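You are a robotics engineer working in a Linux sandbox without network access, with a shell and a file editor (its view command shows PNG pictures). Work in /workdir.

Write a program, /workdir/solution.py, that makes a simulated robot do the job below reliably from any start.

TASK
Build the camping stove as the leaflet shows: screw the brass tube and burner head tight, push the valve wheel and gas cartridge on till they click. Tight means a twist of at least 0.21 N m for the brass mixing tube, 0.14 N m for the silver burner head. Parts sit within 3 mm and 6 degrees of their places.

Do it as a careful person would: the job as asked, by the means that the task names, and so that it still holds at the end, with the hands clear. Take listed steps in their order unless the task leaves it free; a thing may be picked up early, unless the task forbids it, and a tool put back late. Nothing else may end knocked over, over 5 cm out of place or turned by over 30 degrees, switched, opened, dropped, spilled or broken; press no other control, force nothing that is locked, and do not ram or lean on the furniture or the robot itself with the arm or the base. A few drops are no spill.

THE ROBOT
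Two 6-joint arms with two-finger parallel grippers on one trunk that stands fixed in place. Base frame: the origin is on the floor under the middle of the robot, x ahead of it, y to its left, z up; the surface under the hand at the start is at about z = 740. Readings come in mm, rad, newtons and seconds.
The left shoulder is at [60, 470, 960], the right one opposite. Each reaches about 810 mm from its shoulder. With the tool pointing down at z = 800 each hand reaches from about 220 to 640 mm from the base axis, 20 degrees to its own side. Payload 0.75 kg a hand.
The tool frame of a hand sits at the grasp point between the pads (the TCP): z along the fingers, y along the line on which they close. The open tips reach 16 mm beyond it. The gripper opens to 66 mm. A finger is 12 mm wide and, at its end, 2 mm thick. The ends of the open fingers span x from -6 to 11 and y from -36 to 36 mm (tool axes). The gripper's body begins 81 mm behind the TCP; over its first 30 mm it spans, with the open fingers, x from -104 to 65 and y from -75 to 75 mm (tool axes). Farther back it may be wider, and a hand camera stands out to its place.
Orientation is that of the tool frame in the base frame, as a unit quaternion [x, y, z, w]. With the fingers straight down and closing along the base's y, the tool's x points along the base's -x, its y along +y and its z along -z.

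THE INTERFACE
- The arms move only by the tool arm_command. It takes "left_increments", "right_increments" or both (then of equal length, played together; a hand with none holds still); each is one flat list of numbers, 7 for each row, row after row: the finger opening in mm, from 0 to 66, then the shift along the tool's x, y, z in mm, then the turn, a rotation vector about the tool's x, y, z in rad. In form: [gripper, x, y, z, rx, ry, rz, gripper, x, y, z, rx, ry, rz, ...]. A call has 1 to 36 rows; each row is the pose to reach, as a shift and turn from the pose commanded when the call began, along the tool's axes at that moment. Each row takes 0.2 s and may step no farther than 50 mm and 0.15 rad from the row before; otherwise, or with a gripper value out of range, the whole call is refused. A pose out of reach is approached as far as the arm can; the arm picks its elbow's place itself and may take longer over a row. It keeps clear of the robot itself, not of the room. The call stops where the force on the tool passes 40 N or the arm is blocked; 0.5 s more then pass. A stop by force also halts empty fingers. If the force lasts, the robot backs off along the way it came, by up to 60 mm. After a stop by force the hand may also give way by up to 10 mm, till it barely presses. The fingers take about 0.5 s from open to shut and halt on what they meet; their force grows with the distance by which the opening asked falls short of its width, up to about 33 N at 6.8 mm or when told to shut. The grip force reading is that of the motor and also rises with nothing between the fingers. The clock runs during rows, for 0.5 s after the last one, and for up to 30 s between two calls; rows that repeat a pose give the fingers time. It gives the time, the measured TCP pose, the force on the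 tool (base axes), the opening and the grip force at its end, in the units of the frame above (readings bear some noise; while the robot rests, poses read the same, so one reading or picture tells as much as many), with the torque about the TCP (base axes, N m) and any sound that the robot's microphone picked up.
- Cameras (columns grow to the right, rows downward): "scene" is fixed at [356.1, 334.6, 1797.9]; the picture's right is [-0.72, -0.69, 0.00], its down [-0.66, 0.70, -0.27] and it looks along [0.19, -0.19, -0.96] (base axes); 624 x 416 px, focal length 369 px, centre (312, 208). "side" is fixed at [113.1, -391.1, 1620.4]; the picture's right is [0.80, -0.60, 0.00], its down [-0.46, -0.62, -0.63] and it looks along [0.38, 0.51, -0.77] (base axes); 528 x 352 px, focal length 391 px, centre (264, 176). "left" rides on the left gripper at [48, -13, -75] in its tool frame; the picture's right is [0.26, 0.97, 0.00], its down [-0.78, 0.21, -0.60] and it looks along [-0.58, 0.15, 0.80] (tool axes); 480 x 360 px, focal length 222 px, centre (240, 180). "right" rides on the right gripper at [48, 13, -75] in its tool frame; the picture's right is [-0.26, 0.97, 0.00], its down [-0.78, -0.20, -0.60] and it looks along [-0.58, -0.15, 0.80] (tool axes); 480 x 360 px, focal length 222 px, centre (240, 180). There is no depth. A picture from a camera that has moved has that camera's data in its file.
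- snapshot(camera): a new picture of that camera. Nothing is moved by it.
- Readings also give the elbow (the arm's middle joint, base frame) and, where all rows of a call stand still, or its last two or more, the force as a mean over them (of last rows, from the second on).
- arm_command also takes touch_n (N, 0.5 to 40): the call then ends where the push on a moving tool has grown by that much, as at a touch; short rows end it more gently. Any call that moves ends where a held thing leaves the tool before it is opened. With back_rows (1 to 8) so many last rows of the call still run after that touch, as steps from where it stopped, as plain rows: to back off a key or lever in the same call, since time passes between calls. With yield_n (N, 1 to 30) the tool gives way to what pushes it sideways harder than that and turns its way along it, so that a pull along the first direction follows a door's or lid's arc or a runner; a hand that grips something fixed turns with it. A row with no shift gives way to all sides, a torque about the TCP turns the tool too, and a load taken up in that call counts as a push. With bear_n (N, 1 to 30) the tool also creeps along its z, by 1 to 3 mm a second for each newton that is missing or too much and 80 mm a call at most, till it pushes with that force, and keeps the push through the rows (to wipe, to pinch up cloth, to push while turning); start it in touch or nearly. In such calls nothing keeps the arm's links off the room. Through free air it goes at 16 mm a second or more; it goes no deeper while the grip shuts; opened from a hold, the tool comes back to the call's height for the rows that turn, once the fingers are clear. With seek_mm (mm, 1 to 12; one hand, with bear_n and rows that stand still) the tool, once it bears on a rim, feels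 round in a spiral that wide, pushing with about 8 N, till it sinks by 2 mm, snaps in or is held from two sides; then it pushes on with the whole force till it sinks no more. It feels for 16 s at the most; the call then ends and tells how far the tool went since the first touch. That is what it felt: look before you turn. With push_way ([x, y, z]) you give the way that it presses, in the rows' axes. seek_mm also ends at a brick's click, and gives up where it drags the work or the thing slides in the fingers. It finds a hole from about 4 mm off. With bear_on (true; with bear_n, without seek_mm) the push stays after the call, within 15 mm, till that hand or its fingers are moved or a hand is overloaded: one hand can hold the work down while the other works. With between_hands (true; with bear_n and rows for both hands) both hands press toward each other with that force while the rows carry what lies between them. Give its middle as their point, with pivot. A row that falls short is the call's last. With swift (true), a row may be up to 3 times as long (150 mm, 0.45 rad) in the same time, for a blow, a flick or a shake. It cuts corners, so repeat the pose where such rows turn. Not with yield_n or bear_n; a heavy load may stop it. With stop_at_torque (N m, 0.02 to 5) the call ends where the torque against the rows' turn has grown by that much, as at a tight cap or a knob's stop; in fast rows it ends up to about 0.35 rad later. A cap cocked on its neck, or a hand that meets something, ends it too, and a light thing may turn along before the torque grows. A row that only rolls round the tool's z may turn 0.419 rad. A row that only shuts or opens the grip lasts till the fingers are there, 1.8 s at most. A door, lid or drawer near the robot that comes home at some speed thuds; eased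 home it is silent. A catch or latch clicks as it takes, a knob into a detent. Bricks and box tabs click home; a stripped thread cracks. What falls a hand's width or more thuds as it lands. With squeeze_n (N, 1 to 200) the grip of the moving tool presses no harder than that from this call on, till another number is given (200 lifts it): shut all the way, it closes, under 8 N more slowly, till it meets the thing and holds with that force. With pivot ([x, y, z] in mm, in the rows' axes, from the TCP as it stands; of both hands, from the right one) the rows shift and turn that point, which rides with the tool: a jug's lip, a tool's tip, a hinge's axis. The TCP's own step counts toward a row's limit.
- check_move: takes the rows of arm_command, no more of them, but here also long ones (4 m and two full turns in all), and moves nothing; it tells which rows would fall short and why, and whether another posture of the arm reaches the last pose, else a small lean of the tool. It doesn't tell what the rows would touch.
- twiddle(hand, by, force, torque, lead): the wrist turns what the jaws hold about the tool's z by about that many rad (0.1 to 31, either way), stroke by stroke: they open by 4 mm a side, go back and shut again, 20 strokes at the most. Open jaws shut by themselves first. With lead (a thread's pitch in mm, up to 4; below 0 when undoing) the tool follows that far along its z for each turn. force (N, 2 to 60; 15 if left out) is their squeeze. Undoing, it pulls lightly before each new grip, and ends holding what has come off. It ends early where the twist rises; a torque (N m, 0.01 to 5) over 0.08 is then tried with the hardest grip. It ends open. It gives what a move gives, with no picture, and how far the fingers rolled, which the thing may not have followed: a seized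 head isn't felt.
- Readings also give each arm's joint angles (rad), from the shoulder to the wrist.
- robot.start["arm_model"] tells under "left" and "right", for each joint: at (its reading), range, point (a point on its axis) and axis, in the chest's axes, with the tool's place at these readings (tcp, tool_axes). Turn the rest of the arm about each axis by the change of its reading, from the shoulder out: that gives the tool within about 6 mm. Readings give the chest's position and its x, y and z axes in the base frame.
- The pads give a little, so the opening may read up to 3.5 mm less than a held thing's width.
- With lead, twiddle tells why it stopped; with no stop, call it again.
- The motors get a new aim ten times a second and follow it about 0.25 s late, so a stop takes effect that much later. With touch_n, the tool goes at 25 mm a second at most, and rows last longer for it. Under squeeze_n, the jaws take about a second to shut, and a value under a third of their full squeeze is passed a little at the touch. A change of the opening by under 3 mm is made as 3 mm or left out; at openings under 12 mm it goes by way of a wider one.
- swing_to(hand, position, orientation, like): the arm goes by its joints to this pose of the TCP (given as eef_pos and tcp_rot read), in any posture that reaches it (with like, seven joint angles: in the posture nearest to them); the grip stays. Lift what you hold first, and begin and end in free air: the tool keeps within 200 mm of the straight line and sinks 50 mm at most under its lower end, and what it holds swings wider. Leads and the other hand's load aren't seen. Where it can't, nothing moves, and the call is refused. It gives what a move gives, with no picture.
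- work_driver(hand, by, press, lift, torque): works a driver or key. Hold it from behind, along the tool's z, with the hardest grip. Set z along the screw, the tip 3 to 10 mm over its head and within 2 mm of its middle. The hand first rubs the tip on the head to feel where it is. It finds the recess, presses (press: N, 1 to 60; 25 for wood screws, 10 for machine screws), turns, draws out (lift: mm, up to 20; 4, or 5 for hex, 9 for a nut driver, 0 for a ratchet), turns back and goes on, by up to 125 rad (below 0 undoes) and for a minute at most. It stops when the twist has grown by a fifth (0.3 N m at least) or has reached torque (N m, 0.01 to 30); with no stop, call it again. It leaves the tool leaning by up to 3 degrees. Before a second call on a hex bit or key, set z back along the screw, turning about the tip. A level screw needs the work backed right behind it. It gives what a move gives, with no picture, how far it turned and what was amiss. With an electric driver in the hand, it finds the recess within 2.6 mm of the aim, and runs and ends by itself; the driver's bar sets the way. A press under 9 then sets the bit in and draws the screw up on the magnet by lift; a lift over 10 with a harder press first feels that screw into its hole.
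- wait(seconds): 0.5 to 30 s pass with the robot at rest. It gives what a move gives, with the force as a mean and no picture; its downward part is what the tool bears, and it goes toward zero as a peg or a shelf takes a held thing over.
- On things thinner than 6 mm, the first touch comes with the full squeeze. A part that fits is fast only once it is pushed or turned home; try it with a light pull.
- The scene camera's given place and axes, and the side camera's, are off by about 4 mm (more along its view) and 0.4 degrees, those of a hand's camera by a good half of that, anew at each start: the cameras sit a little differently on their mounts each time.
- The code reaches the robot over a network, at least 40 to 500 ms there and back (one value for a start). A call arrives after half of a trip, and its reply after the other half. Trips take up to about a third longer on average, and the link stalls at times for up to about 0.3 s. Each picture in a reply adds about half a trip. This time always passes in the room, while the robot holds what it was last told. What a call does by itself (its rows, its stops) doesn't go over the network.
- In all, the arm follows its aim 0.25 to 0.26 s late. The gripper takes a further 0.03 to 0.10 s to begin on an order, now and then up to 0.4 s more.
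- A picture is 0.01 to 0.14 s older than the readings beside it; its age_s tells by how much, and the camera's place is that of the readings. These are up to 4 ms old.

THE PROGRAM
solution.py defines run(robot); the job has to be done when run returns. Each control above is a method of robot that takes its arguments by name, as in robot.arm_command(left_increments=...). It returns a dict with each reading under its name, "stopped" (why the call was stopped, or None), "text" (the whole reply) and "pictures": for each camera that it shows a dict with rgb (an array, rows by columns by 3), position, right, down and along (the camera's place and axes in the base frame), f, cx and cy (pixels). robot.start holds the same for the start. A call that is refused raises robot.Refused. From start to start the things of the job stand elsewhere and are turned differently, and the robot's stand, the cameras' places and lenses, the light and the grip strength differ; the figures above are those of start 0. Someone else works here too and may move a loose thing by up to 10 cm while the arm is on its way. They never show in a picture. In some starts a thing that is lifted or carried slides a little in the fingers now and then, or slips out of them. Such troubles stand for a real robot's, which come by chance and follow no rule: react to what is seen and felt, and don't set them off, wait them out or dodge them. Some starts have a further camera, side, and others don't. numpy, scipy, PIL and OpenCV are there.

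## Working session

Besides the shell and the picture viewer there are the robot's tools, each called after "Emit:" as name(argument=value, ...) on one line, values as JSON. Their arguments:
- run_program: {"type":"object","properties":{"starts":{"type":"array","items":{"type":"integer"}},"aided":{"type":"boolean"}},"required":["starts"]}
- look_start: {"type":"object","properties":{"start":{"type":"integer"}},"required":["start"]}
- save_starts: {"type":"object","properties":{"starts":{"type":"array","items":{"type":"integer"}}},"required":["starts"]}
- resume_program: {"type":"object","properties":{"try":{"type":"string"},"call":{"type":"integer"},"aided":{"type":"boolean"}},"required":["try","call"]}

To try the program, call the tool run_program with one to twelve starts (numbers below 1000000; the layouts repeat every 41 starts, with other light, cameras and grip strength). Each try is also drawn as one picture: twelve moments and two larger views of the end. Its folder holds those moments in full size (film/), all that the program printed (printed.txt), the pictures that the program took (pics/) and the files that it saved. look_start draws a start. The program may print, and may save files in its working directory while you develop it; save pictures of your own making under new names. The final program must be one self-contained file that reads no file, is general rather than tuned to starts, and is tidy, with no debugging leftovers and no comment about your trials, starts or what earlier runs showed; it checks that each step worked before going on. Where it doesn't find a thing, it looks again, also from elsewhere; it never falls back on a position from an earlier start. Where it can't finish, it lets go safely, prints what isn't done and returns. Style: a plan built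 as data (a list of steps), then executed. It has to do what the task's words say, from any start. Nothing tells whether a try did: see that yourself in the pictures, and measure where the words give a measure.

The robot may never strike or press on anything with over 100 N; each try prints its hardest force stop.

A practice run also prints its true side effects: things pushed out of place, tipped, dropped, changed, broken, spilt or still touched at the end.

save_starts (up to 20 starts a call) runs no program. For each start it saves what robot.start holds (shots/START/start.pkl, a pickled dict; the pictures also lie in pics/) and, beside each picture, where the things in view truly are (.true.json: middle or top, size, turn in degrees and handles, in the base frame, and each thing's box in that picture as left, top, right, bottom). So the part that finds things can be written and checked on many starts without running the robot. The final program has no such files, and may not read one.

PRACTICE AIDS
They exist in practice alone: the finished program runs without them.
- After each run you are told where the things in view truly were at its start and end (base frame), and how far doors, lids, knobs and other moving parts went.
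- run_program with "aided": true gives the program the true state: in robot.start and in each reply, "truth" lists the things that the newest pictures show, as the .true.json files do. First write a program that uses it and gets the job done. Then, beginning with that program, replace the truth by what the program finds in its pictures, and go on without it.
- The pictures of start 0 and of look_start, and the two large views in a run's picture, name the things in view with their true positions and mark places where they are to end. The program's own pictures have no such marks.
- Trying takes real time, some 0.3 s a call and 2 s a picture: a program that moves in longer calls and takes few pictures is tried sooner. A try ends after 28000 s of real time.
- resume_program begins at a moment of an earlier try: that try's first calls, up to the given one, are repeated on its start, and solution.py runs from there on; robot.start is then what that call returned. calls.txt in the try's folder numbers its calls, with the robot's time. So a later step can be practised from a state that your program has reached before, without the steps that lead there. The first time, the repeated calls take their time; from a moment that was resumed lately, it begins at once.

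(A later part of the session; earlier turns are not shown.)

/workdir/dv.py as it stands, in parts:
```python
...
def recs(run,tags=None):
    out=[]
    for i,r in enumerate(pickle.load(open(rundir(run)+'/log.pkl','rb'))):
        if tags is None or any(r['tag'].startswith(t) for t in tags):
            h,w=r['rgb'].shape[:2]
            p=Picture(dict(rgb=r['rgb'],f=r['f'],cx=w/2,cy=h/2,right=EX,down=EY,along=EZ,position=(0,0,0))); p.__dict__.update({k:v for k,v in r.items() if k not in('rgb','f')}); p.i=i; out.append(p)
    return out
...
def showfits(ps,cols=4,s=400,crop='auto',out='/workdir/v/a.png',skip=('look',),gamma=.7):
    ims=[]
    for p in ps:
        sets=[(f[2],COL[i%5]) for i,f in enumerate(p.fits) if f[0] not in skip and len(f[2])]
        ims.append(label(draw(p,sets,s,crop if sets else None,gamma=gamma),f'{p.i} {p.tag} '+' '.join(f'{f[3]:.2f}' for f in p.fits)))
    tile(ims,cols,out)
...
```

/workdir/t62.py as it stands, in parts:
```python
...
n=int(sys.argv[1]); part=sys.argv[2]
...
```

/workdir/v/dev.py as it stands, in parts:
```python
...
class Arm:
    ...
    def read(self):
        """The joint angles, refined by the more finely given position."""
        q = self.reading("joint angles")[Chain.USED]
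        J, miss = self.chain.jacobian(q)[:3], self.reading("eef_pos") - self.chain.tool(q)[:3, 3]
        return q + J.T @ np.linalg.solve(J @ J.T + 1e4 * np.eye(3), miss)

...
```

View /workdir/v/a.png

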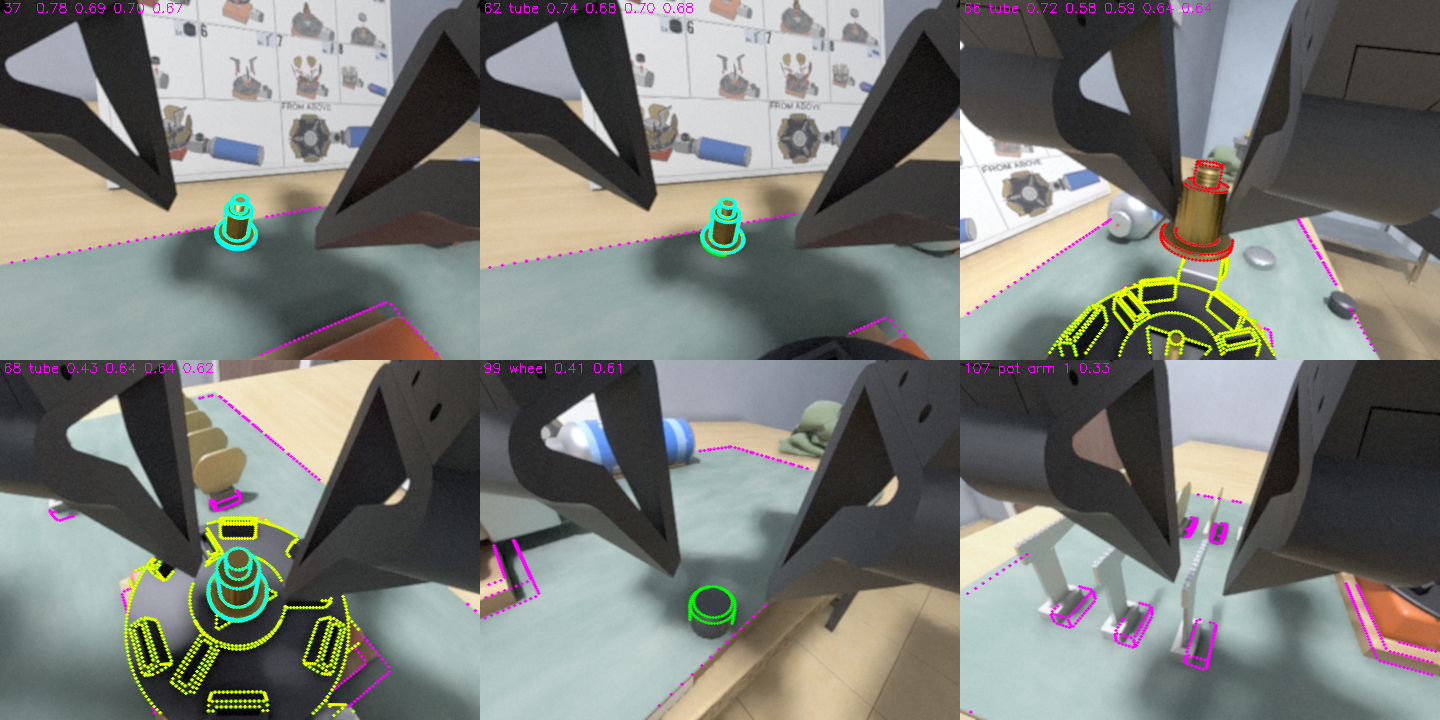

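```bash
cd /workdir && cat > t64.py <<'E'
import re,glob,numpy as np
rows=[]
for f in sorted(glob.glob('runs/05[3-6]_*/notes.txt')):
    for l in open(f):
        m=re.match(r'  ([lr]) look n(\d+) sup([\d.]+) z([\d.]+) \[(.*)\] #(\d+)',l)
        if m: rows.append((f.split('/')[1],m[1],int(m[2]),float(m[3]),float(m[4]),np.array(m[5].split(),float),int(m[6])))
print(len(rows))
ok=[r for r in rows if '824' not in r[0]]
for lo,hi in((0,41),(41,70),(70,100),(100,150),(150,250),(250,500),(500,5000)):
    s=[r for r in ok if lo<=r[2]<hi]; sup=np.array([r[3] for r in s]); z=np.array([r[4] for r in s])
    print(lo,hi,len(s),'sup pct',np.percentile(sup,[0.5,2,5,25,50]).round(2),'z',np.percentile(z,[50,90,98,99.5,100]).round(1))
print('high z'); 
for r in rows:
    if r[4]>3 and r[2]>40 and r[3]>0.5: print(r)
print('low sup')
from collections import Counter
print(Counter(r[0] for r in rows if r[2]>100 and r[3]<0.5))
print(Counter(r[0] for r in rows if r[2]>100 and r[3]<0.55))
E
python t64.py | cut -c1-400
```

```text
3454
0 41 226 sup pct [0.   0.   0.   0.   0.83] z [0.4 1.3 1.8 2.2 2.4]
41 70 256 sup pct [0.55 0.65 0.71 0.79 0.84] z [0.8 1.6 2.5 3.  3.6]
70 100 340 sup pct [0.54 0.57 0.63 0.75 0.81] z [0.8 1.5 2.2 2.8 2.9]
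100 150 560 sup pct [0.53 0.63 0.66 0.74 0.79] z [0.8 1.5 2.1 2.6 3. ]
150 250 817 sup pct [0.59 0.63 0.66 0.74 0.79] z [0.8 1.6 2.3 3.3 6.7]
250 500 817 sup pct [0.58 0.63 0.66 0.72 0.76] z [1.  2.  3.  4.  6.5]
500 5000 346 sup pct [0.59 0.64 0.65 0.71 0.74] z [1.3 2.6 3.4 4.5 8.5]
high z
('055_start752', 'l', 1631, 0.74, 3.5, array([ 3.42,  5.06,  4.62,  0.35, -1.5 ,  6.31]), 10)
('055_start752', 'l', 360, 0.8, 3.5, array([ 0.49, -1.09,  0.43,  0.07,  0.27,  0.11]), 94)
('055_start752', 'l', 254, 0.77, 3.8, array([-1.29, -0.25,  0.02,  0.13, -0.17, -0.14]), 120)
('055_start756', 'r', 1187, 0.77, 3.1, array([15.52,  6.95, 10.35, -0.14, -2.37, -0.13]), 3)
('055_start767', 'l', 1625, 0.69, 3.2, array([-7.43,  6.03,  0.86, -2.17,  1.68,  4.21]), 10)
('055_start767', 'l', 53, 0.86, 3.6, array([ 0.17, -2.07,  1.06,  0.5 , -0.01, -0.12]), 37)
('055_start767', 'l', 252, 0.58, 3.4, array([-0.16,  0.89, -0.65, -0.09, -0.08, -0.08]), 140)
('055_start768', 'r', 1193, 0.72, 3.4, array([26.3 ,  5.11,  1.62, -3.62, -1.03,  2.15]), 3)
('055_start768', 'l', 268, 0.75, 4.0, array([-0.84, -0.65, -0.16,  0.37, -0.05, -0.19]), 101)
('055_start769', 'r', 193, 0.74, 3.3, array([ 0.91, -0.36,  0.65,  0.06,  0.07,  0.  ]), 42)
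('055_start769', 'l', 266, 0.76, 3.2, array([-0.82,  0.14, -0.1 ,  0.23, -0.17, -0.13]), 98)
('055_start786', 'l', 1519, 0.66, 3.9, array([16.95,  2.53, -6.02,  2.26, -4.3 ,  2.69]), 10)
('055_start786', 'l', 256, 0.77, 3.4, array([0.89, 0.44, 0.05, 0.12, 0.28, 0.03]), 103)
('055_start793', 'l', 1552, 0.71, 3.4, array([11.13,  2.58, -3.29, -2.34, -1.75,  5.42]), 11)
('055_start793', 'l', 226, 0.73, 3.3, array([-0.7 , -0.41, -0.64,  0.23, -0.02, -0.31]), 18)
('055_start793', 'l', 373, 0.72, 4.1, array([ 0.27, -1.25,  1.08,  0.13,  0.31,  0.2 ]), 93)
('055_start793', 'l', 256, 0.71, 4.4, array([-1.41, -0.26,  0.16,  0.29, -0.15, -0.18]), 115)
('055_start813', 'r', 1165, 0.76, 3.2, array([ 0.58,  7.7 , -6.62, -0.06, -0.12,  6.18]), 3)
('055_start813', 'l', 297, 0.76, 3.1, array([ 0.15,  0.62,  0.21, -0.09,  0.12, -0.04]), 91)
('055_start813', 'l', 289, 0.69, 6.5, array([ 1.97,  0.22,  0.82, -0.23,  0.23,  0.37]), 104)
('055_start813', 'l', 232, 0.69, 6.7, array([ 2.09,  0.71,  1.04, -0.19,  0.15,  0.32]), 105)
('055_start813', 'l', 259, 0.67, 3.3, array([-0.06,  0.83, -0.64, -0.11, -0.03, -0.09]), 112)
('055_start813', 'l', 323, 0.73, 4.0, array([-0.23,  1.05, -0.63, -0.16,  0.05, -0.02]), 126)
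('055_start813', 'l', 279, 0.78, 3.8, array([-0.23,  1.09, -0.38, -0.17,  0.06,  0.02]), 133)
('055_start813', 'l', 247, 0.67, 3.8, array([-0.41,  0.86, -0.76, -0.09, -0.12, -0.1 ]), 140)
('055_start813', 'r', 261, 0.68, 3.2, array([-0.41, -0.09,  0.38, -0.  , -0.12,  0.1 ]), 153)
('056_start824', 'l', 78, 0.78, 3.8, array([ 9.33, -0.87, -3.48, -0.07,  0.21,  0.06]), 37)
('056_start824', 'l', 196, 0.68, 3.2, array([ 1.91,  0.53, -1.95,  0.04, -0.22, -0.21]), 109)
('056_start850', 'r', 1404, 0.73, 4.1, array([-1.86, -5.46, -6.43,  0.07, -0.43,  0.21]), 4)
('056_start850', 'l', 249, 0.75, 3.6, array([ 1.01, -0.39,  0.24, -0.  ,  0.31, -0.02]), 58)
('056_start850', 'l', 251, 0.7, 4.1, array([-0.92, -0.76, -0.08,  0.34, -0.09, -0.14]), 102)
('056_start857', 'r', 1200, 0.73, 3.5, array([ 0.16,  1.79, -0.29,  0.05,  0.08,  0.09]), 6)
('056_start857', 'r', 1374, 0.73, 5.7, array([-1.86,  1.49,  1.56, -0.22,  0.05,  0.07]), 7)
('056_start891', 'r', 1310, 0.78, 3.3, array([16.87, -8.82, -4.13, -3.42, -1.21,  2.18]), 3)
('056_start891', 'l', 1093, 0.8, 3.6, array([1.25, 0.92, 2.76, 0.24, 0.2 , 0.06]), 14)
low sup
Counter({'056_start824': 29, '055_start793': 1})
Counter({'056_start824': 31, '055_start752': 1, '055_start769': 1, '055_start793': 1, '056_start823': 1, '056_start850': 1, '056_start853': 1})
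```

```bash
cd /workdir && awk '/STEP petal 3/{f=1} f' runs/056_start857/notes.txt | grep -v " look \|spots\|l body\|l dish\|CHECK" | cut -c1-170 | head -120
```

```text
[1375] STEP petal 3
[1375] direct 0.07 stretch 370.86 tilt 10.0 lean 0.0
[1395] pick left petal 3 gap 0.9 off [-0.55  0.38  0.2  -0.01  0.01  0.01]
[1398] lifted 66.18 0.9
  r shown n108 sup0.83 z0.6 [-1.19  0.56 -0.85 -0.02 -0.03  0.  ] #117
[1409]   shown 0 [-0.6   0.04 -0.39  0.01  0.08  0.  ]
[1416] direct 0.02 stretch 371.2 tilt 10.07 lean 0.0
  l petal 3 n54 sup0.75 z1.0 [ 0.66 -0.1   0.11  0.03 -0.07  0.06] #118
[1424]   toward [0. 0.] 20 -> [-1.15  0.31 19.99 -0.14  0.03  0.06] [ 0.9 -1.7  4.5]
[1426]   toward [0. 0.] 15 -> [-1.01 -1.64 13.3  -0.28  0.25 -0.17] [-1.3  2.7  3.9]
  l petal 3 n54 sup0.74 z0.4 [ 0.26  0.04  0.06  0.02 -0.19 -0.01] #119
[1430]   try 0 [0. 0.] [0. 0.] [ 0.22 -0.43 13.26]
[1432]   toward [0. 0.] 4 -> [ 0.28  1.16  8.41  0.27 -0.07 -0.02] [-9.3 10.4 13.4]
[1434]   toward [0. 0.] 1 -> [ 1.4   0.04  2.84  0.13 -0.14 -0.02] [-4.   5.4  3.8]
[1435]   toward [0.47 0.01] -1 -> [ 1.17  0.24  0.69  0.13 -0.08 -0.05] [-6.8  5.9  5.6]
  l petal 3 n86 sup0.69 z3.2 [-0.04 -0.07 -0.31  4.46  0.11  0.79] #120
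[1440] seated petal 3 [-0.04 -0.07 -0.31  4.44  0.11  0.79] [0.86 1.05] 0.69
[1440] judged petal 3 [-0.04 -0.07 -0.31  4.44  0.11  0.79] 1
[1440] STEP petal 4
[1440] direct 0.12 stretch 352.71 tilt 10.0 lean 0.0
[1457] pick left petal 4 gap 0.9 off [ 0.68  0.34 -0.09 -0.06  0.58  0.23]
[1460] lifted 66.85 0.9
  r shown n113 sup0.86 z0.6 [-1.25 -0.3  -2.81  0.05  1.72  0.04] #124
[1471]   shown 1 [-1.2  -0.03 -2.24 -0.01  1.67  0.01]
[1478] direct 0.08 stretch 351.61 tilt 11.1 lean 0.0
  l petal 4 n52 sup0.50 z1.3 [ 0.07  0.22 -0.4  -0.13  0.08  0.33] #125
[1486]   toward [0. 0.] 20 -> [ 1.13  0.6  19.73 -0.03  0.08  0.17] [ 1.8 -1.   5.5]
[1488]   toward [0. 0.] 15 -> [ 1.75 -0.53 16.42 -0.03  0.   -0.03] [-1.7  0.8  7.8]
  l petal 4 n53 sup0.51 z0.6 [ 0.19  0.18 -0.04  0.13 -0.15 -0.09] #126
[1493]   try 0 [0. 0.] [0. 0.] [-1.83  1.27 14.61]
[1496]   toward [0. 0.] 4 -> [-13.63   2.43   7.85   0.53   0.78   0.39] [-5.6 13.3 13.1]
[1498]   toward [0. 0.] 1 -> [-15.92   1.54   5.6    0.83   0.96   1.29] [ 0.4  9.2 15.8]
[1501]   toward [-6.81  1.21] 21 -> [-4.98  2.04 19.64  0.07 -0.32  0.56] [ 2.8 -1.9 -7.1]
[1501] TROUBLE the petal 4 doesn't go into its seat
[1504] STEP petal 4
  r shown n125 sup0.42 z1.4 [ 13.36   0.06  -1.81  -0.07 -15.91  -0.01] #128
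[1523] direct 0.08 stretch 351.88 tilt 11.17 lean 0.0
  l petal 4 n53 sup0.38 z2.4 [ 0.08 -0.59  0.28 -0.1   0.05  0.11] #129
[1530]   toward [0. 0.] 20 -> [ 0.67  0.78 20.69  0.2   0.01  0.07] [ 1.8 -0.7  5.1]
[1532]   toward [0. 0.] 15 -> [ 0.34  0.78 14.9   0.17 -0.02  0.12] [-5.5  5.5  1.8]
  l petal 4 n51 sup0.52 z1.4 [-0.18 -0.18  0.13 -0.06  0.28 -0.52] #130
[1537]   try 0 [0. 0.] [0. 0.] [ 0.35  2.54 17.52]
[1539]   toward [0. 0.] 4 -> [-5.73  3.    9.34  0.47  0.53  0.1 ] [-8.3  9.2 12.4]
[1541]   toward [0. 0.] 1 -> [-8.25  2.61  6.82  0.74  0.63  0.65] [ 0.7  3.5 15.6]
[1544]   toward [-2.86  1.5 ] 21 -> [-3.23  2.86 21.55  0.27 -0.18  0.43] [ 2.2 -0.8 -7.7]
[1544] TROUBLE the petal 4 doesn't go into its seat
[1547] STEP petal 4
  r shown n115 sup0.43 z1.4 [ 9.47  0.27 -4.01 -0.05 -6.52  0.04] #132
[1566] direct 0.07 stretch 353.85 tilt 10.85 lean 0.0
  l petal 4 n52 sup0.51 z2.1 [ 0.22 -0.47  0.14 -0.01 -0.01  0.04] #133
[1574]   toward [0. 0.] 20 -> [ 0.44  0.38 19.3   0.1  -0.04  0.13] [ 1.6 -2.6  5. ]
[1575]   toward [0. 0.] 15 -> [ 0.04 -0.85 15.34 -0.16 -0.03  0.27] [-6.8  6.6  2.8]
  l petal 4 n53 sup0.61 z0.3 [ 0.14  0.02 -0.01  0.07 -0.07 -0.01] #134
[1580]   try 0 [0. 0.] [0. 0.] [-0.08 -0.53 14.3 ]
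[1582]   toward [0. 0.] 4 -> [ 0.36  1.19  5.41  0.13 -0.03 -0.05] [-7.   6.6  6.7]
[1584]   toward [0. 0.] 1 -> [-1.59 -0.37  1.04  0.19  0.26  0.  ] [ 1.6 -1.9  5. ]
[1585]   toward [-0.53 -0.12] -1 -> [-0.88 -0.31  0.21 -0.01 -0.12 -0.02] [-4.1  4.5  3.8]
  l petal 4 n91 sup0.53 z1.6 [-0.28  0.42 -0.27  1.44  3.57  0.11] #135
[1590] seated petal 4 [-0.28  0.75 -0.22  5.91  3.54  0.25] [0.93 1.11] 0.53
[1590] judged petal 4 [-0.28  0.75 -0.22  5.91  3.54  0.25] 1
[1590] STEP petal 5
[1590] direct 0.26 stretch 556.32 tilt 10.0 lean 0.0
[1608] pick left petal 5 gap 0.9 off [ 0.06 -0.49  0.42 -0.05  0.33  0.29]
[1611] lifted 64.86 0.9
  r shown n104 sup0.86 z0.7 [-1.84  0.69 -0.67 -0.06  0.27  0.02] #139
[1622]   shown 0 [-1.01  0.04 -0.3   0.01  0.39  0.01]
[1629] direct 0.22 stretch 556.71 tilt 10.06 lean 0.0
  l petal 5 n53 sup0.69 z0.9 [-0.62  0.04  0.14 -0.07  0.2   0.04] #140
[1647]   toward [0. 0.] 20 -> [ 0.46 -0.05 18.48  0.23 -0.06 -0.14] [ 18.7 -10.   -2.1]
[1649]   toward [0. 0.] 15 -> [ 1.77  0.45 10.59  0.38 -0.19  0.04] [ 21.1 -11.6  -3.2]
  l petal 5 n53 sup0.76 z0.3 [-0.12  0.    0.02  0.01  0.17 -0.01] #141
[1653]   try 0 [0. 0.] [0. 0.] [ 0.87  0.2  11.78]
[1655]   toward [0. 0.] 4 -> [-1.22 -1.87  9.67 -0.43  0.45  0.2 ] [-2.2  2.3  8.2]
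[1657]   toward [0. 0.] 1 -> [-1.17 -2.22  9.55 -0.92  0.85  0.51] [13.9 -7.9 12.1]
[1660]   toward [-0.61 -0.93] 21 -> [-0.9  -1.16 21.4  -0.38  0.18  0.2 ] [-17.1   9.7   0.6]
[1661]   toward [0.49 0.75] 15 -> [ 0.97 -0.28 12.16  0.04  0.09  0.19] [ 21.8 -11.9  -3.9]
  l petal 5 n53 sup0.76 z0.5 [-0.23  0.04  0.13  0.03  0.27  0.  ] #142
[1666]   try 1 [0. 0.] [-0.49 -0.75] [ 1.44  0.03 13.08]
[1668]   toward [0.49 0.75] 4 -> [ 0.17 -0.24  5.82 -0.24  0.22  0.12] [ 2.1 -0.8  4.1]
[1670]   toward [0.49 0.75] 1 -> [ 0.14 -0.34  3.46 -0.13  0.28  0.12] [ 3.2 -0.7  4.3]
[1671]   toward [ 0.05 -0.11] -1 -> [ 0.42 -0.41  0.45 -0.08 -0.05  0.07] [ 5.8 -1.5  6.3]
  l petal 5 n99 sup0.83 z1.3 [-0.32  0.36  0.73  0.76  0.22 -0.12] #143
[1676] seated petal 5 [-0.32  0.62  0.77  5.24  0.22 -0.11] [0.64 0.78] 0.83
[1676] judged petal 5 [-0.32  0.62  0.77  5.24  0.22 -0.11] 1
[1676] STEP petal 6
[1676] direct 0.03 stretch 471.53 tilt 0.0 lean 0.0
[1696] pick left petal 6 gap 0.9 off [-0.15  0.08 -2.   -0.04 -0.08  0.25]
[1699] lifted 65.38 0.9
  r shown n113 sup0.81 z0.6 [ 0.95 -0.59  0.41  0.18 -0.48  0.05] #147
[1711]   shown 0 [ 0.6  -0.03  0.18  0.01 -0.46  0.01]
[1718] direct 0.03 stretch 472.93 tilt 0.38 lean 0.0
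  l petal 6 n48 sup0.74 z0.5 [-0.22 -0.06 -0.02  0.05  0.23 -0.09] #148
[1728]   toward [0. 0.] 20 -> [-0.47 -0.23 20.31 -0.02  0.06 -0.16] [ 2.8 -0.8  4.4]
[1730]   toward [0. 0.] 15 -> [-0.48  2.01 14.    0.14 -0.08  0.08] [-0.4  0.2  3.3]
  l petal 6 n48 sup0.67 z0.3 [-0.01 -0.05 -0.07 -0.09  0.02 -0.02] #149
[1733]   try 0 [0. 0.] [0. 0.] [-0.25  0.31 12.36]
[1734]   toward [0. 0.] 4 -> [-0.11 -0.19  4.59 -0.02  0.03  0.18] [ 2.5 -0.1  4.1]
[1736]   toward [-0.04 -0.06] -1 -> [-0.23  0.35  0.66  0.01  0.14  0.2 ] [ 2.  -0.1  5.9]
  l petal 6 n106 sup0.81 z1.1 [ 0.21  0.21  0.18  1.43  0.43 -0.08] #150
[1741] seated petal 6 [ 0.21  0.51  0.21  5.9   0.43 -0.06] [0.78 0.76] 0.81
[1741] judged petal 6 [ 0.21  0.51  0.21  5.9   0.43 -0.06] 1
[1741] STEP cartridge
  - board n1124 sup0.67 z0.3 [ 0.73 -0.4  -0.    0.   -0.   -0.06] #151
  - board n254 sup0.75 z0.2 [ 0.42 -0.17  0.   -0.    0.   -0.  ] #152
  r cartridge n271 sup0.83 z0.4 [ 0.44  0.3  -0.14  0.   -0.06  0.  ] #153
[1764] direct 0.37 stretch 467.16 tilt 75.0 lean 0.0
  r cartridge n190 sup0.83 z1.8 [ 0.52  1.62  1.26 -0.12  0.06  0.  ] #154
  r cartridge n159 sup0.84 z0.3 [ 0.07 -0.01 -0.13 -0.06  0.15  0.  ] #155
  r cartridge n158 sup0.81 z0.9 [-0.13 -0.87  0.05 -0.08 -0.04 -0.  ] #156
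[1790] pick right cartridge gap 64.8 off [ 0.23 -0.96  0.34  0.93 -0.5   0.15]
[1791] lifted 49.19 64.8
[1791] direct 0.02 stretch 465.26 tilt 74.5 lean 0.0
  r body n929 sup0.68 z2.4 [-0.66  0.87  0.69 -0.04  0.15 -0.  ] #157
  r body n934 sup0.68 z1.0 [-0.79  1.71  0.7   0.03  0.23  0.03] #157
  r cartridge n161 sup0.71 z3.4 [-1.6   1.71 -0.45  0.62  0.29  0.37] #157
[1802]   toward [0. 0.] 18.3 -> [ 2.48  0.02 20.59  0.22 -0.2   0.01] [ -7.7 -10.2   1.9]
[1804]   toward [0. 0.] 13.3 -> [ 0.01 -0.24 13.35  0.04 -0.13 -0.18] [ -8.3 -10.3   0.1]
  r body n774 sup0.66 z1.6 [0.16 1.13 0.09 0.17 0.02 0.09] #158
  r body n775 sup0.66 z0.9 [0.17 1.74 0.15 0.29 0.02 0.11] #158
  r cartridge n162 sup0.70 z0.5 [ 0.05 -0.61  0.22 -0.43 -0.1   0.04] #158
```

```bash
cd /workdir && awk '/STEP review/{f=1} f' runs/056_start857/notes.txt | grep "petal 4\|judged\|look" | cut -c1-170; cat rev.py; export OMP_NUM_THREADS=1; python - <<'E'
exec(open('dv.py').read())
R=recs('056_start857')
ps=[p for p in R if p.i in (126,128,135)]+[p for p in R if p.tag=='review']
for p in ps: p.fits=[f for f in p.fits if f[0] in('petal 4','shown')]
showfits(ps,cols=3,s=480,crop='auto')
E
```

```text
  l look n383 sup0.73 z0.9 [ 0.1   0.05 -0.18  0.06  0.03 -0.02] #163
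  l petal 4 n120 sup0.42 z3.1 [-0.44  0.15 -1.09 -0.59 10.98 -0.39] #163
[1878] seated petal 4 [-0.44  0.15 -1.09 -0.59 10.92 -0.38] [0.61 0.91] 0.42
  l look n292 sup0.70 z1.1 [-0.24 -0.1  -0.24  0.05 -0.01 -0.03] #164
  l petal 4 n76 sup0.35 z1.5 [-0.02 -0.15  0.44  0.83  4.48 -0.1 ] #164
[1885] seated petal 4 [-0.02 -0.43  0.47 -3.65  4.45 -0.27] [0.83 0.98] 0.35
  l look n144 sup0.80 z0.9 [-0.1   0.27 -0.14  0.02  0.02  0.05] #165
  l petal 4 n53 sup0.47 z0.5 [-0.16 -0.09 -0.26 -0.44 -0.36 -0.06] #165
[1891] seated petal 4 [-0.16  0.24 -0.25  4.04 -0.36 -0.07] [0.91 1.15] 0.47
[1891] judged pot arm 1 [-0.   -0.13  0.24 -3.73 -0.76 -0.08] 3
[1891] judged pot arm 2 [-0.12  0.35 -0.46  0.57 -0.41  0.57] 3
[1891] judged pot arm 3 [ 0.04  0.03  0.09  0.31 -0.18 -0.13] 3
[1891] judged petal 1 [ 0.34  0.5   0.06  5.   -0.46  0.28] 3
[1891] judged petal 2 [0.12 0.56 0.09 5.61 0.32 0.03] 3
[1891] judged petal 3 [ 0.02  0.52 -0.12  5.69  0.14 -0.16] 3
[1891] judged petal 4 [-0.16  0.24 -0.25  4.04 -0.36 -0.07] 1
[1891] judged petal 5 [ 0.01  0.45  0.11  4.69 -0.07 -0.19] 3
[1891] judged petal 6 [-0.    0.34  0.03  5.45  0.26 -0.04] 3
"""python rev.py RUN : per plate lean/in-plane tilt after laying -> in the (last) review"""
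import sys,glob,re,numpy as np
for d in sorted(glob.glob(f'runs/{sys.argv[1]}*')):
    first={}; rev={}; inrev=False
    for l in open(d+'/notes.txt'):
        m=re.match(r'\[\d+\] STEP (.*)',l)
        if m:
            inrev=m[1]=='review'
            if inrev: rev={}
        m=re.match(r'\[\d+\] seated (.*?) \[(.*?)\] .* (\S+)$',l)
        if m:
            v=np.r_[np.array(m[2].split(),float),float(m[3])]
            if inrev: rev.setdefault(m[1],[]).append(v)
            else: first.setdefault(m[1],v)
    out=[]
    for k,v in rev.items():
        v=np.array(v); g=v[v[:,6]>.4]; n=k.replace('pot arm ','a').replace('petal ','p')[:2]
        if not len(g): out.append(n+':??'); continue
        m=np.median(g,0); f=first.get(k,np.zeros(7))
        out.append(f'{n}:{m[3]:.0f},{f[4]:.1f}>{m[4]:.1f}'+(f',z{m[2]:.1f}' if abs(m[2])>.9 else '')+(f',x{m[0]:.1f}' if abs(m[0])>1.5 else ''))
    if out: print(d.split('start')[-1],*out)
```

View /workdir/v/a.png

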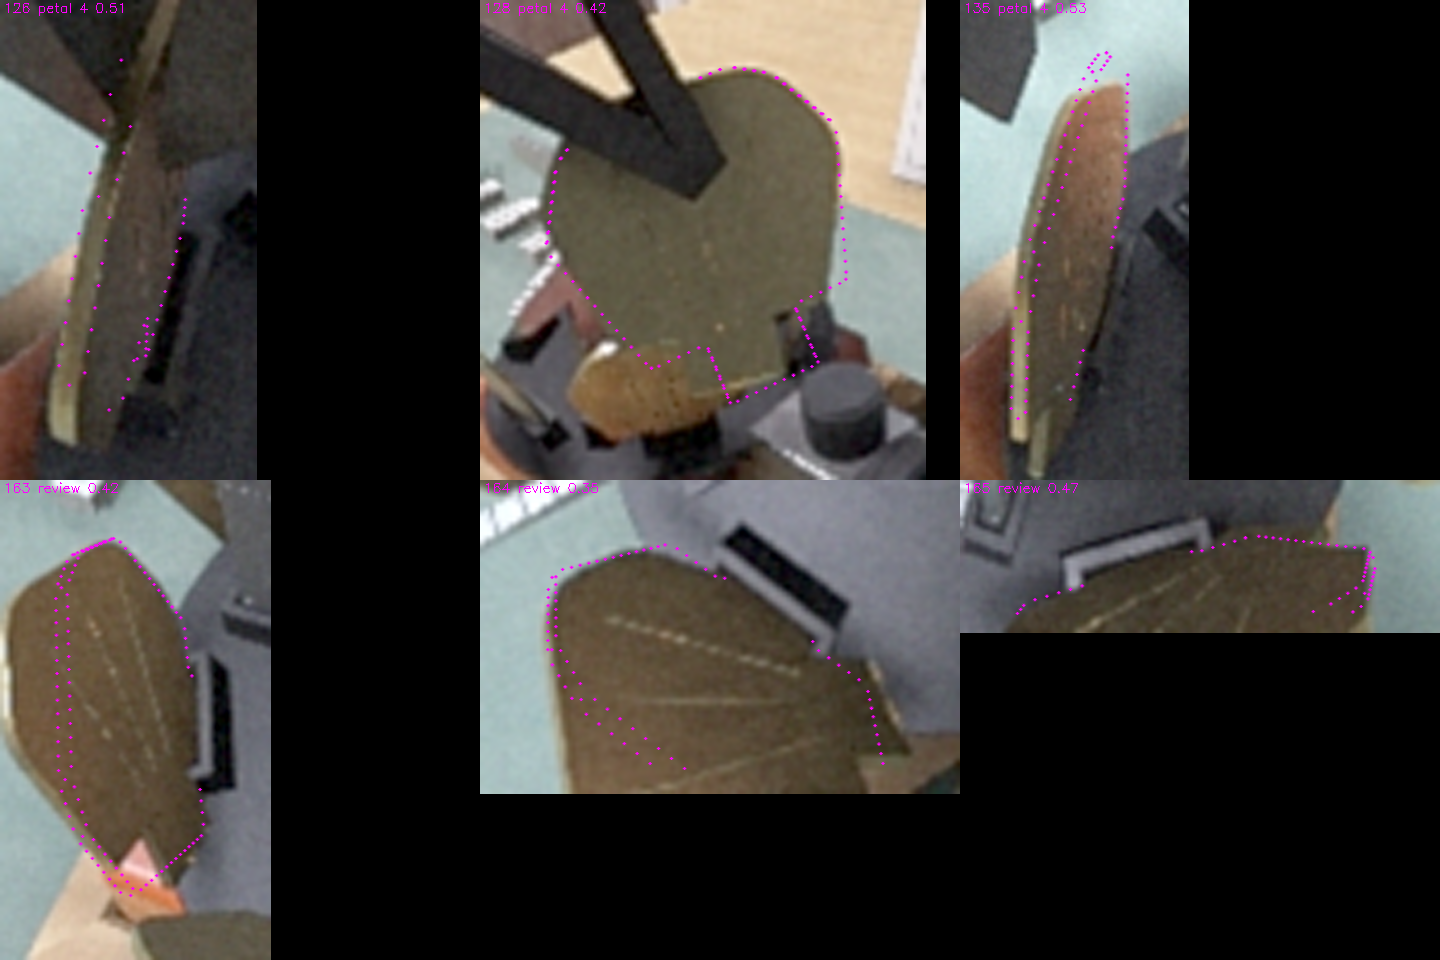

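```bash
cd /workdir; cat > t65.py <<'E'
import re,glob,numpy as np
from collections import defaultdict
D=defaultdict(list)
for f in sorted(glob.glob('runs/0[45][0-9]_*/notes.txt')):
    run=f.split('/')[1]
    if run<'046': continue
    L=open(f).read().split('\n'); step=''
    for i,l in enumerate(L):
        m=re.match(r'\[\d+\] STEP (.*)',l)
        if m: step=m[1]
        m=re.match(r'  ([lr]) (petal|pot arm|shown) ?(\d?) n(\d+) sup([\d.]+) z([\d.]+) \[(.*)\] #(\d+)',l)
        if m:
            kind=m[2] if m[2]!='shown' else 'shown '+step[:3]
            what='held' if 'seated' not in L[i+1] else 'review' if step=='review' else 'left'
            D[kind,what].append((float(m[5]),int(m[4]),run,m[3] or step,int(m[8])))
for k,v in sorted(D.items()):
    s=np.array([x[0] for x in v if x[1]>20]); print(k,len(s),np.percentile(s,[0.5,1,2,5,10,25,50,90]).round(2))
    print('   ',[x for x in sorted(v) if x[1]>20][:14])
# best-of-review
B=defaultdict(list)
for k,v in D.items():
    if k[1]=='review':
        for x in v:
            if x[1]>20: B[x[2],k[0],x[3]].append(x[0])
print(sorted((max(v),k) for k,v in B.items())[:12])
E
python t65.py | cut -c1-700
```

```text
('petal', 'held') 713 [0.41 0.46 0.52 0.61 0.65 0.7  0.74 0.8 ]
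    [(0.38, 53, '056_start857', '4', 129), (0.38, 87, '046_start654', '1', 161), (0.39, 87, '046_start654', '1', 160), (0.4, 90, '046_start654', '1', 162), (0.42, 49, '056_start823', '6', 300), (0.43, 80, '056_start826', '5', 157), (0.45, 47, '056_start823', '3', 270), (0.46, 48, '056_start823', '3', 271), (0.47, 48, '056_start823', '6', 301), (0.47, 77, '056_start841', '5', 159), (0.5, 52, '056_start857', '4', 125), (0.51, 52, '056_start857', '4', 133), (0.51, 53, '056_start857', '4', 126), (0.51, 63, '056_start935', '5', 158)]
('petal', 'left') 288 [0.59 0.6  0.61 0.65 0.68 0.74 0.79 0.85]
    [(0.53, 91, '056_start857', '4', 135), (0.59, 119, '056_start841', '1', 133), (0.6, 119, '050_start717', '1', 107), (0.6, 119, '056_start855', '1', 112), (0.6, 120, '046_start650', '1', 113), (0.61, 119, '046_start618', '1', 134), (0.61, 119, '050_start706', '1', 148), (0.61, 119, '055_start769', '1', 107), (0.62, 119, '056_start850', '5', 139), (0.63, 119, '050_start699', '1', 134), (0.63, 123, '055_start786', '5', 146), (0.64, 88, '046_start649', '1', 118), (0.64, 120, '050_start704', '5', 143), (0.65, 99, '046_start654', '2', 237)]
('petal', 'review') 990 [0.62 0.64 0.65 0.68 0.7  0.74 0.78 0.84]
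    [(0.35, 76, '056_start857', '4', 164), (0.42, 120, '056_start857', '4', 163), (0.47, 53, '056_start857', '4', 165), (0.53, 50, '056_start850', '2', 160), (0.61, 97, '050_start709', '6', 163), (0.62, 77, '046_start649', '1', 170), (0.62, 104, '056_start850', '1', 161), (0.63, 98, '055_start767', '6', 161), (0.63, 98, '055_start767', '6', 167), (0.63, 100, '055_start786', '6', 172), (0.64, 53, '046_start643', '2', 166), (0.64, 81, '050_start698', '6', 189), (0.64, 94, '055_start793', '2', 181), (0.64, 104, '046_start649', '6', 172)]
('pot arm', 'held') 298 [0.48 0.51 0.57 0.64 0.68 0.72 0.77 0.84]
    [(0.01, 110, '056_start824', '2', 126), (0.47, 26, '050_start706', '2', 125), (0.49, 26, '050_start706', '2', 124), (0.51, 81, '055_start813', '1', 88), (0.56, 31, '056_start935', '2', 109), (0.57, 26, '050_start706', '2', 123), (0.57, 36, '055_start786', '2', 93), (0.57, 45, '056_start823', '1', 231), (0.58, 47, '056_start857', '2', 90), (0.6, 25, '050_start722', '2', 90), (0.61, 36, '056_start894', '2', 107), (0.61, 40, '056_start824', '1', 116), (0.61, 79, '055_start813', '1', 87), (0.62, 47, '056_start857', '2', 91)]
('pot arm', 'left') 136 [0.6  0.61 0.62 0.64 0.66 0.69 0.73 0.8 ]
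    [(0.59, 91, '050_start709', '3', 106), (0.6, 69, '055_start768', '2', 93), (0.62, 95, '050_start698', '3', 125), (0.62, 135, '055_start797', '1', 87), (0.62, 139, '055_start793', '1', 100), (0.63, 127, '056_start850', '1', 87), (0.64, 68, '056_start857', '3', 99), (0.64, 69, '056_start850', '3', 101), (0.64, 119, '055_start767', '3', 103), (0.64, 128, '046_start650', '3', 102), (0.64, 140, '050_start698', '1', 111), (0.65, 112, '056_start857', '1', 85), (0.65, 137, '046_start643', '1', 86), (0.65, 137, '046_start653', '1', 87)]
('pot arm', 'review') 495 [0.55 0.57 0.6  0.62 0.65 0.7  0.75 0.84]
    [(0.46, 127, '046_start654', '1', 233), (0.54, 134, '050_start698', '1', 189), (0.55, 131, '055_start793', '3', 183), (0.56, 90, '055_start767', '3', 165), (0.57, 94, '046_start649', '3', 172), (0.57, 119, '056_start823', '3', 321), (0.58, 104, '055_start767', '3', 161), (0.59, 120, '056_start823', '1', 321), (0.59, 132, '055_start793', '1', 182), (0.6, 91, '056_start850', '2', 161), (0.6, 109, '056_start850', '3', 159), (0.6, 113, '055_start813', '2', 160), (0.6, 115, '050_start709', '2', 161), (0.6, 119, '046_start650', '2', 163)]
('shown pet', 'held') 304 [0.56 0.69 0.71 0.73 0.75 0.78 0.82 0.87]
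    [(0.42, 125, '056_start857', 'petal 4', 128), (0.43, 115, '056_start857', 'petal 4', 132), (0.68, 119, '046_start650', 'petal 1', 109), (0.69, 104, '046_start636', 'petal 3', 148), (0.69, 105, '046_start649', 'petal 5', 147), (0.69, 115, '056_start841', 'petal 6', 169), (0.71, 107, '050_start699', 'petal 1', 130), (0.71, 113, '055_start767', 'petal 6', 143), (0.72, 97, '046_start647', 'petal 5', 166), (0.72, 105, '055_start756', 'petal 1', 105), (0.72, 115, '056_start841', 'petal 6', 165), (0.73, 94, '046_start618', 'petal 2', 138), (0.73, 101, '046_start649', 'petal 1', 115), (0.73, 104, '055_start786', 'petal 6', 150)]
('shown pot', 'held') 140 [0.68 0.69 0.7  0.71 0.73 0.77 0.81 0.86]
    [(0.66, 138, '056_start841', 'pot arm 3', 118), (0.69, 134, '050_start706', 'pot arm 2', 122), (0.7, 112, '050_start707', 'pot arm 2', 96), (0.7, 128, '046_start618', 'pot arm 2', 114), (0.7, 143, '050_start706', 'pot arm 3', 130), (0.7, 147, '046_start618', 'pot arm 3', 121), (0.7, 150, '056_start841', 'pot arm 1', 104), (0.71, 116, '046_start618', 'pot arm 1', 106), (0.71, 129, '046_start650', 'pot arm 1', 85), (0.71, 136, '056_start824', 'pot arm 1', 114), (0.72, 114, '055_start752', 'pot arm 2', 109), (0.72, 131, '056_start855', 'pot arm 1', 85), (0.72, 136, '055_start768', 'pot arm 3', 97), (0.73, 143, '056_start841', 'pot arm 2', 111)]
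[(0.47, ('056_start857', 'petal', '4')), (0.67, ('046_start650', 'pot arm', '2')), (0.67, ('056_start850', 'pot arm', '1')), (0.68, ('046_start649', 'pot arm', '2')), (0.7, ('055_start767', 'pot arm', '2')), (0.71, ('046_start643', 'pot arm', '1')), (0.71, ('046_start649', 'petal', '1')), (0.71, ('056_start850', 'petal', '1')), (0.71, ('056_start850', 'petal', '2')), (0.72, ('046_start649', 'pot arm', '1')), (0.72, ('046_start654', 'pot arm', '1')), (0.72, ('055_start756', 'pot arm', '2'))]
```

```bash
cd /workdir && for r in 823 855 771 891 826 841; do echo == $r; awk '/STEP pot arm 1/{f=1} f' runs/056_start$r/notes.txt | grep -v " look \|spots\|l body\|l dish\|CHECK\|r body\|r dish" | grep -B9 -A5 "TROUBLE" | grep -v "direct\|STEP" | cut -c1-125; done | head -150
```

```text
== 823
  l petal 3 n47 sup0.45 z1.3 [ 0.02 -0.57 -0.16 -0.32 -0.   -0.03] #270
[3573]   toward [0. 0.] 20 -> [-0.69  0.77 20.62  0.09 -0.03 -0.14] [-0.2  0.7  3.9]
[3575]   toward [0. 0.] 15 -> [ 1.25  0.59 16.48  0.05 -0.07  0.22] [-7.6  8.8  4.5]
  l petal 3 n48 sup0.46 z0.8 [-0.01 -0.27  0.08 -0.19  0.05 -0.18] #271
[3582]   try 0 [0. 0.] [0. 0.] [ 2.94 -1.32 12.96]
[3584]   toward [0. 0.] 4 -> [ 2.92 -0.41  6.63 -0.02 -0.1  -0.18] [-1.8 -0.5  6.1]
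[3586]   toward [0. 0.] 1 -> [ 3.08 -0.05  6.54  0.07 -0.15 -0.14] [-3.7  1.1 11.2]
[3588]   toward [ 1.46 -0.2 ] 21 -> [-1.1  -0.63 20.49 -0.43  0.52  0.07] [ 3.4 -4.8 -6.3]
[3588] TROUBLE the petal 3 doesn't go into its seat
  r shown n95 sup0.87 z1.2 [-2.43  0.62 -4.43 -0.1  -0.62  0.04] #273
[3606]   shown 2 [-2.36  0.06 -4.29 -0.01 -0.59  0.02]
  l petal 3 n55 sup0.58 z1.5 [ 0.28 -0.3  -0.36  0.24 -0.2  -0.02] #274
[3622]   toward [0. 0.] 20 -> [ 0.28  2.01 20.23  0.17 -0.16  0.19] [ 0.4 -0.5  4.4]
[3624]   toward [0. 0.] 15 -> [ 0.83  1.98 18.2   0.42 -0.19 -0.26] [-1.9  0.3 12.2]
  l petal 3 n56 sup0.54 z0.7 [-0.2  -0.19 -0.03 -0.03  0.02 -0.2 ] #275
[3630]   try 0 [0. 0.] [0. 0.] [ 1.85  1.07 18.23]
[3632]   toward [0. 0.] 4 -> [10.43  0.99 17.22  0.98 -1.67 -0.45] [-9.   8.  21.8]
[3634]   toward [0. 0.] 1 -> [15.41  0.82 15.83  1.19 -2.22 -1.15] [-7.6  4.  20.2]
[3638]   toward [5.21 0.5 ] 21 -> [ 2.57 -1.64 17.49 -0.02  0.5  -0.35] [ 1.8 -1.3 -6.9]
[3638] TROUBLE the petal 3 doesn't go into its seat
  r shown n115 sup0.79 z1.7 [-14.3    0.69  -1.59  -0.16  16.84   0.07] #277
[3655]   shown 2 [-14.19  -0.05  -1.52  -0.11  16.73   0.11]
  l petal 3 n89 sup0.68 z2.3 [-0.87  0.75 -0.33  0.29 -0.34  0.31] #278
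--
  l petal 6 n49 sup0.42 z1.7 [-0.34  0.54  0.21  0.57 -0.37  0.09] #300
[3902]   toward [0. 0.] 20 -> [-0.84 -0.79 21.65 -0.05  0.29  0.04] [ 1.2 -0.3  3.3]
[3904]   toward [0. 0.] 15 -> [-1.28 -0.82 17.62  0.09  0.41  0.2 ] [ 8.6 -2.6 10.6]
  l petal 6 n48 sup0.47 z1.2 [-0.09  0.41  0.1   0.48  0.02  0.  ] #301
[3910]   try 0 [0. 0.] [0. 0.] [-1.68 -0.21 17.59]
[3912]   toward [0. 0.] 4 -> [-6.85 -0.37 15.53  0.39  1.55  0.05] [-4.6  7.3 16. ]
[3914]   toward [0. 0.] 1 -> [-9.69 -0.12 14.21  0.29  2.25  0.4 ] [-0.7  2.7 16. ]
[3917]   toward [-3.43 -0.19] 21 -> [-2.99  0.77 15.28 -0.3  -0.25 -0.22] [-12.3   7.5   0.6]
[3917] TROUBLE the petal 6 doesn't go into its seat
  r shown n115 sup0.81 z1.8 [ 15.41  -0.53  -3.37   0.01 -15.62   0.26] #303
[3936]   shown 2 [ 15.25  -0.11  -3.28  -0.03 -15.54   0.29]
  l petal 6 n59 sup0.68 z0.8 [ 0.15 -0.14 -0.12 -0.32 -0.13  0.06] #304
== 855
[2004]   toward [0. 0.] 4 -> [-0.38 -1.31  8.97  0.25 -0.17  0.28] [ 6.6 -1.4 10.7]
[2006]   toward [0. 0.] 1 -> [-0.5  -1.69  8.79  0.36  0.02  0.54] [ 6.3  0.6 16.8]
[2008]   toward [-0.19 -0.65] 21 -> [ 2.23 -1.04 19.58  0.2  -0.34  0.6 ] [ 1.1 -0.5 -7.3]
[2010]   toward [0.15 0.77] 15 -> [ 1.93 -0.39 13.69 -0.04 -0.26  0.44] [-4.6  3.4  2.2]
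  l petal 6 n54 sup0.70 z0.6 [ 0.38 -0.05 -0.04 -0.03 -0.37  0.18] #147
[2016]   try 1 [0.   0.25] [-0.15 -0.52] [-0.06  0.89 13.45]
[2018]   toward [0.15 0.77] 4 -> [ 0.57 -0.53  8.3   0.19  0.23  0.18] [-8.5  6.1 11.1]
[2020]   toward [0.15 0.77] 1 -> [ 0.55 -0.71  8.16  0.18  0.23  0.31] [-3.9  5.1 13.3]
[2022]   toward [ 0.29 -0.27] 21 -> [ 3.62 -0.21 18.47  0.13 -0.4   0.3 ] [ 0.2 -1.9 -6.7]
[2022] TROUBLE the petal 6 doesn't go into its seat
  r shown n110 sup0.77 z0.5 [-0.78 -0.52  0.35  0.1   0.95  0.01] #149
[2043]   shown 0 [-0.59 -0.02  0.16 -0.01  0.8   0.01]
  l petal 6 n53 sup0.68 z0.4 [ 0.05 -0.07  0.02 -0.   -0.19  0.13] #150
[2062]   toward [0. 0.] 20 -> [-0.49 -0.29 19.77 -0.22 -0.04 -0.14] [ 2.3 -0.3  4.3]
[2064]   toward [-0.25  0.75] 15 -> [-1.29  0.83 14.73 -0.05  0.05 -0.07] [ 2.4 -0.5  4.5]
  l petal 6 n53 sup0.70 z0.5 [ 0.34 -0.03 -0.04 -0.02 -0.33  0.09] #151
[2069]   try 0 [-0.25  0.75] [0. 0.] [-0.36  0.53 11.44]
[2071]   toward [-0.25  0.75] 4 -> [ 0.73 -0.9   7.72  0.21 -0.26  0.53] [ 4.4  1.2 14. ]
[2072]   toward [-0.25  0.75] 1 -> [ 0.77 -1.03  7.32  0.23  0.02  0.67] [-1.3  2.8 15.3]
[2075]   toward [ 0.37 -0.45] 21 -> [ 0.66 -0.65 18.12 -0.1  -0.22 -0.13] [ 4.1 -2.8 -7.3]
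[2075] TROUBLE the petal 6 doesn't go into its seat
  r shown n99 sup0.79 z0.4 [-0.53 -0.05  1.72  0.08  0.26  0.02] #153
[2094]   shown 0 [-0.22  0.04  0.85 -0.03  0.27  0.01]
  l petal 6 n53 sup0.69 z0.6 [-0.15  0.19 -0.06  0.2   0.17 -0.05] #154
== 771
  l petal 2 n54 sup0.58 z1.7 [-0.02 -0.62 -0.34 -0.15 -0.1   0.17] #135
[1975]   toward [0. 0.] 20 -> [ 1.15 -0.3  19.83  0.12 -0.4   0.7 ] [-0.1 -1.3  2.2]
[1977]   toward [0. 0.] 15 -> [ 0.78 -0.25 15.71  0.09 -0.27  0.32] [ 4.9 -7.8  3. ]
  l petal 2 n54 sup0.63 z0.4 [-0.02 -0.07 -0.07  0.03  0.06 -0.01] #136
[1977]   try 0 [0. 0.] [0. 0.] [ 0.15 -0.33 13.28]
[1980]   toward [0. 0.] 4 -> [ 0.94 -1.21  7.41  0.18 -0.56 -0.13] [  3.7 -10.2   7.6]
[1982]   toward [0. 0.] 1 -> [ 1.17 -1.38  7.34  0.09 -0.66 -0.17] [  6.3 -14.5  10.4]
[1985]   toward [ 0.47 -0.61] 21 -> [ 0.95  0.06 19.57  0.12 -0.24 -0.09] [-7.4 13.4 -2.6]
[1985] TROUBLE the petal 2 doesn't go into its seat
  r shown n115 sup0.86 z1.1 [-1.12  0.54 -4.84 -0.03  1.97  0.01] #138
[2006]   shown 1 [-1.08  0.08 -3.83 -0.02  1.91 -0.01]
  l petal 2 n58 sup0.76 z1.2 [-0.29  0.18 -0.33  0.09 -0.35 -0.34] #139
== 891
[1908]   toward [0. 0.] 4 -> [-0.25 -0.78  8.47 -0.15 -0.39 -0.24] [  8.5 -20.6  -0.3]
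[1910]   toward [0. 0.] 1 -> [-0.13 -1.48  7.96  0.02 -0.65 -0.31] [-7.2 13.7  6.4]
[1912]   toward [-0.13 -0.39] 21 -> [ 0.04  0.11 21.71 -0.09 -0.26  0.13] [-8.6 18.1 -0.4]
[1914]   toward [0.1  0.81] 15 -> [ 0.22  0.91 15.22  0.09  0.    0.05] [-0.4 -2.5  3.9]
  l petal 2 n60 sup0.68 z0.6 [ 0.31 -0.04  0.1  -0.11 -0.24  0.12] #142
[1919]   try 1 [0.  0.5] [-0.1  -0.31] [ 0.35  1.14 12.76]
[1921]   toward [0.1  0.81] 4 -> [-0.05 -0.21  8.15 -0.32 -0.27 -0.25] [ 2.2 -6.  -1.7]
[1922]   toward [0.1  0.81] 1 -> [-0.04 -0.94  7.71  0.01 -0.74 -0.29] [-6.5 11.5  7.7]
[1925]   toward [-0.03 -0.11] 21 -> [ 0.16 -0.32 21.88 -0.08 -0.11  0.18] [-8.  19.2 -0.5]
[1925] TROUBLE the petal 2 doesn't go into its seat
  r shown n118 sup0.84 z0.8 [-1.37  0.9  -0.6  -0.02  1.21  0.02] #144
[1950]   shown 0 [-1.    0.07 -0.24  0.02  1.1   0.02]
  l petal 2 n61 sup0.70 z0.3 [ 0.18 -0.06 -0.02 -0.02 -0.12 -0.06] #145
== 826
  l petal 4 n55 sup0.62 z2.3 [-0.3   0.54 -0.39 -0.13  0.1   0.6 ] #145
[1796]   toward [0. 0.] 20 -> [-0.57 -0.69 20.22 -0.21 -0.24  0.13] [1.5 0.5 4.2]
[1798]   toward [0. 0.] 15 -> [-0.81 -0.42 16.92 -0.04 -0.07  0.15] [-1.3  1.7 14.2]
  l petal 4 n54 sup0.60 z2.2 [-0.03 -0.53 -0.03 -0.77  0.02  0.17] #146
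[1801]   try 0 [0. 0.] [0. 0.] [ 0.33  0.47 13.65]
[1803]   toward [0. 0.] 4 -> [-0.02  0.73  6.73  0.25  0.2   0.02] [-2.8  2.7 14.8]
[1805]   toward [0. 0.] 1 -> [-0.68  1.78  6.75  0.45  0.28 -0.46] [-12.7   8.   17.4]
[1808]   toward [-0.01  0.37] 21 -> [-0.2   1.4  22.06  0.46  0.13 -0.09] [ 7.9 -4.7 -6.4]
[1808] TROUBLE the petal 4 doesn't go into its seat
  r shown n124 sup0.82 z1.2 [ 0.09  0.15 -6.08 -0.07 -0.84 -0.06] #148
[1824]   shown 2 [ 0.1   0.09 -5.93 -0.01 -0.83 -0.03]
  l petal 4 n58 sup0.67 z2.4 [ 0.5   0.    0.53  0.61  0.55 -0.45] #149
== 841
  l petal 6 n58 sup0.78 z1.6 [-0.95  0.51  0.22  0.29  0.23  0.22] #166
[2323]   toward [0. 0.] 20 -> [ 1.16 -1.23 20.3  -0.24  0.14 -0.1 ] [ 2.7 -0.3  4.8]
[2324]   toward [0. 0.] 15 -> [ 1.07 -1.12 13.25 -0.21 -0.34  0.07] [-13.9   7.4   2.2]
  l petal 6 n58 sup0.80 z0.6 [-0.05  0.12  0.29  0.07  0.08  0.1 ] #167
[2328]   try 0 [0. 0.] [0. 0.] [-0.07  0.05 11.78]
[2330]   toward [0. 0.] 4 -> [-0.27 -0.06  7.64  0.09 -0.04  0.1 ] [ 4.  -0.3 10.2]
[2332]   toward [0. 0.] 1 -> [-0.29 -0.14  7.36  0.17 -0.02  0.18] [-1.1  2.9 11.9]
[2335]   toward [-0.14 -0.03] 21 -> [ 1.54  0.26 17.9   0.11 -0.37  0.28] [ 1.8 -1.4 -6.8]
[2335] TROUBLE the petal 6 doesn't go into its seat
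  r shown n115 sup0.69 z1.2 [ 0.87 -1.31 -0.57  0.11 -0.54 -0.03] #169
[2354]   shown 0 [ 0.47 -0.07 -0.26 -0.01 -0.51  0.  ]
  l petal 6 n58 sup0.81 z0.6 [-0.35  0.03  0.21  0.07  0.27  0.04] #170
```

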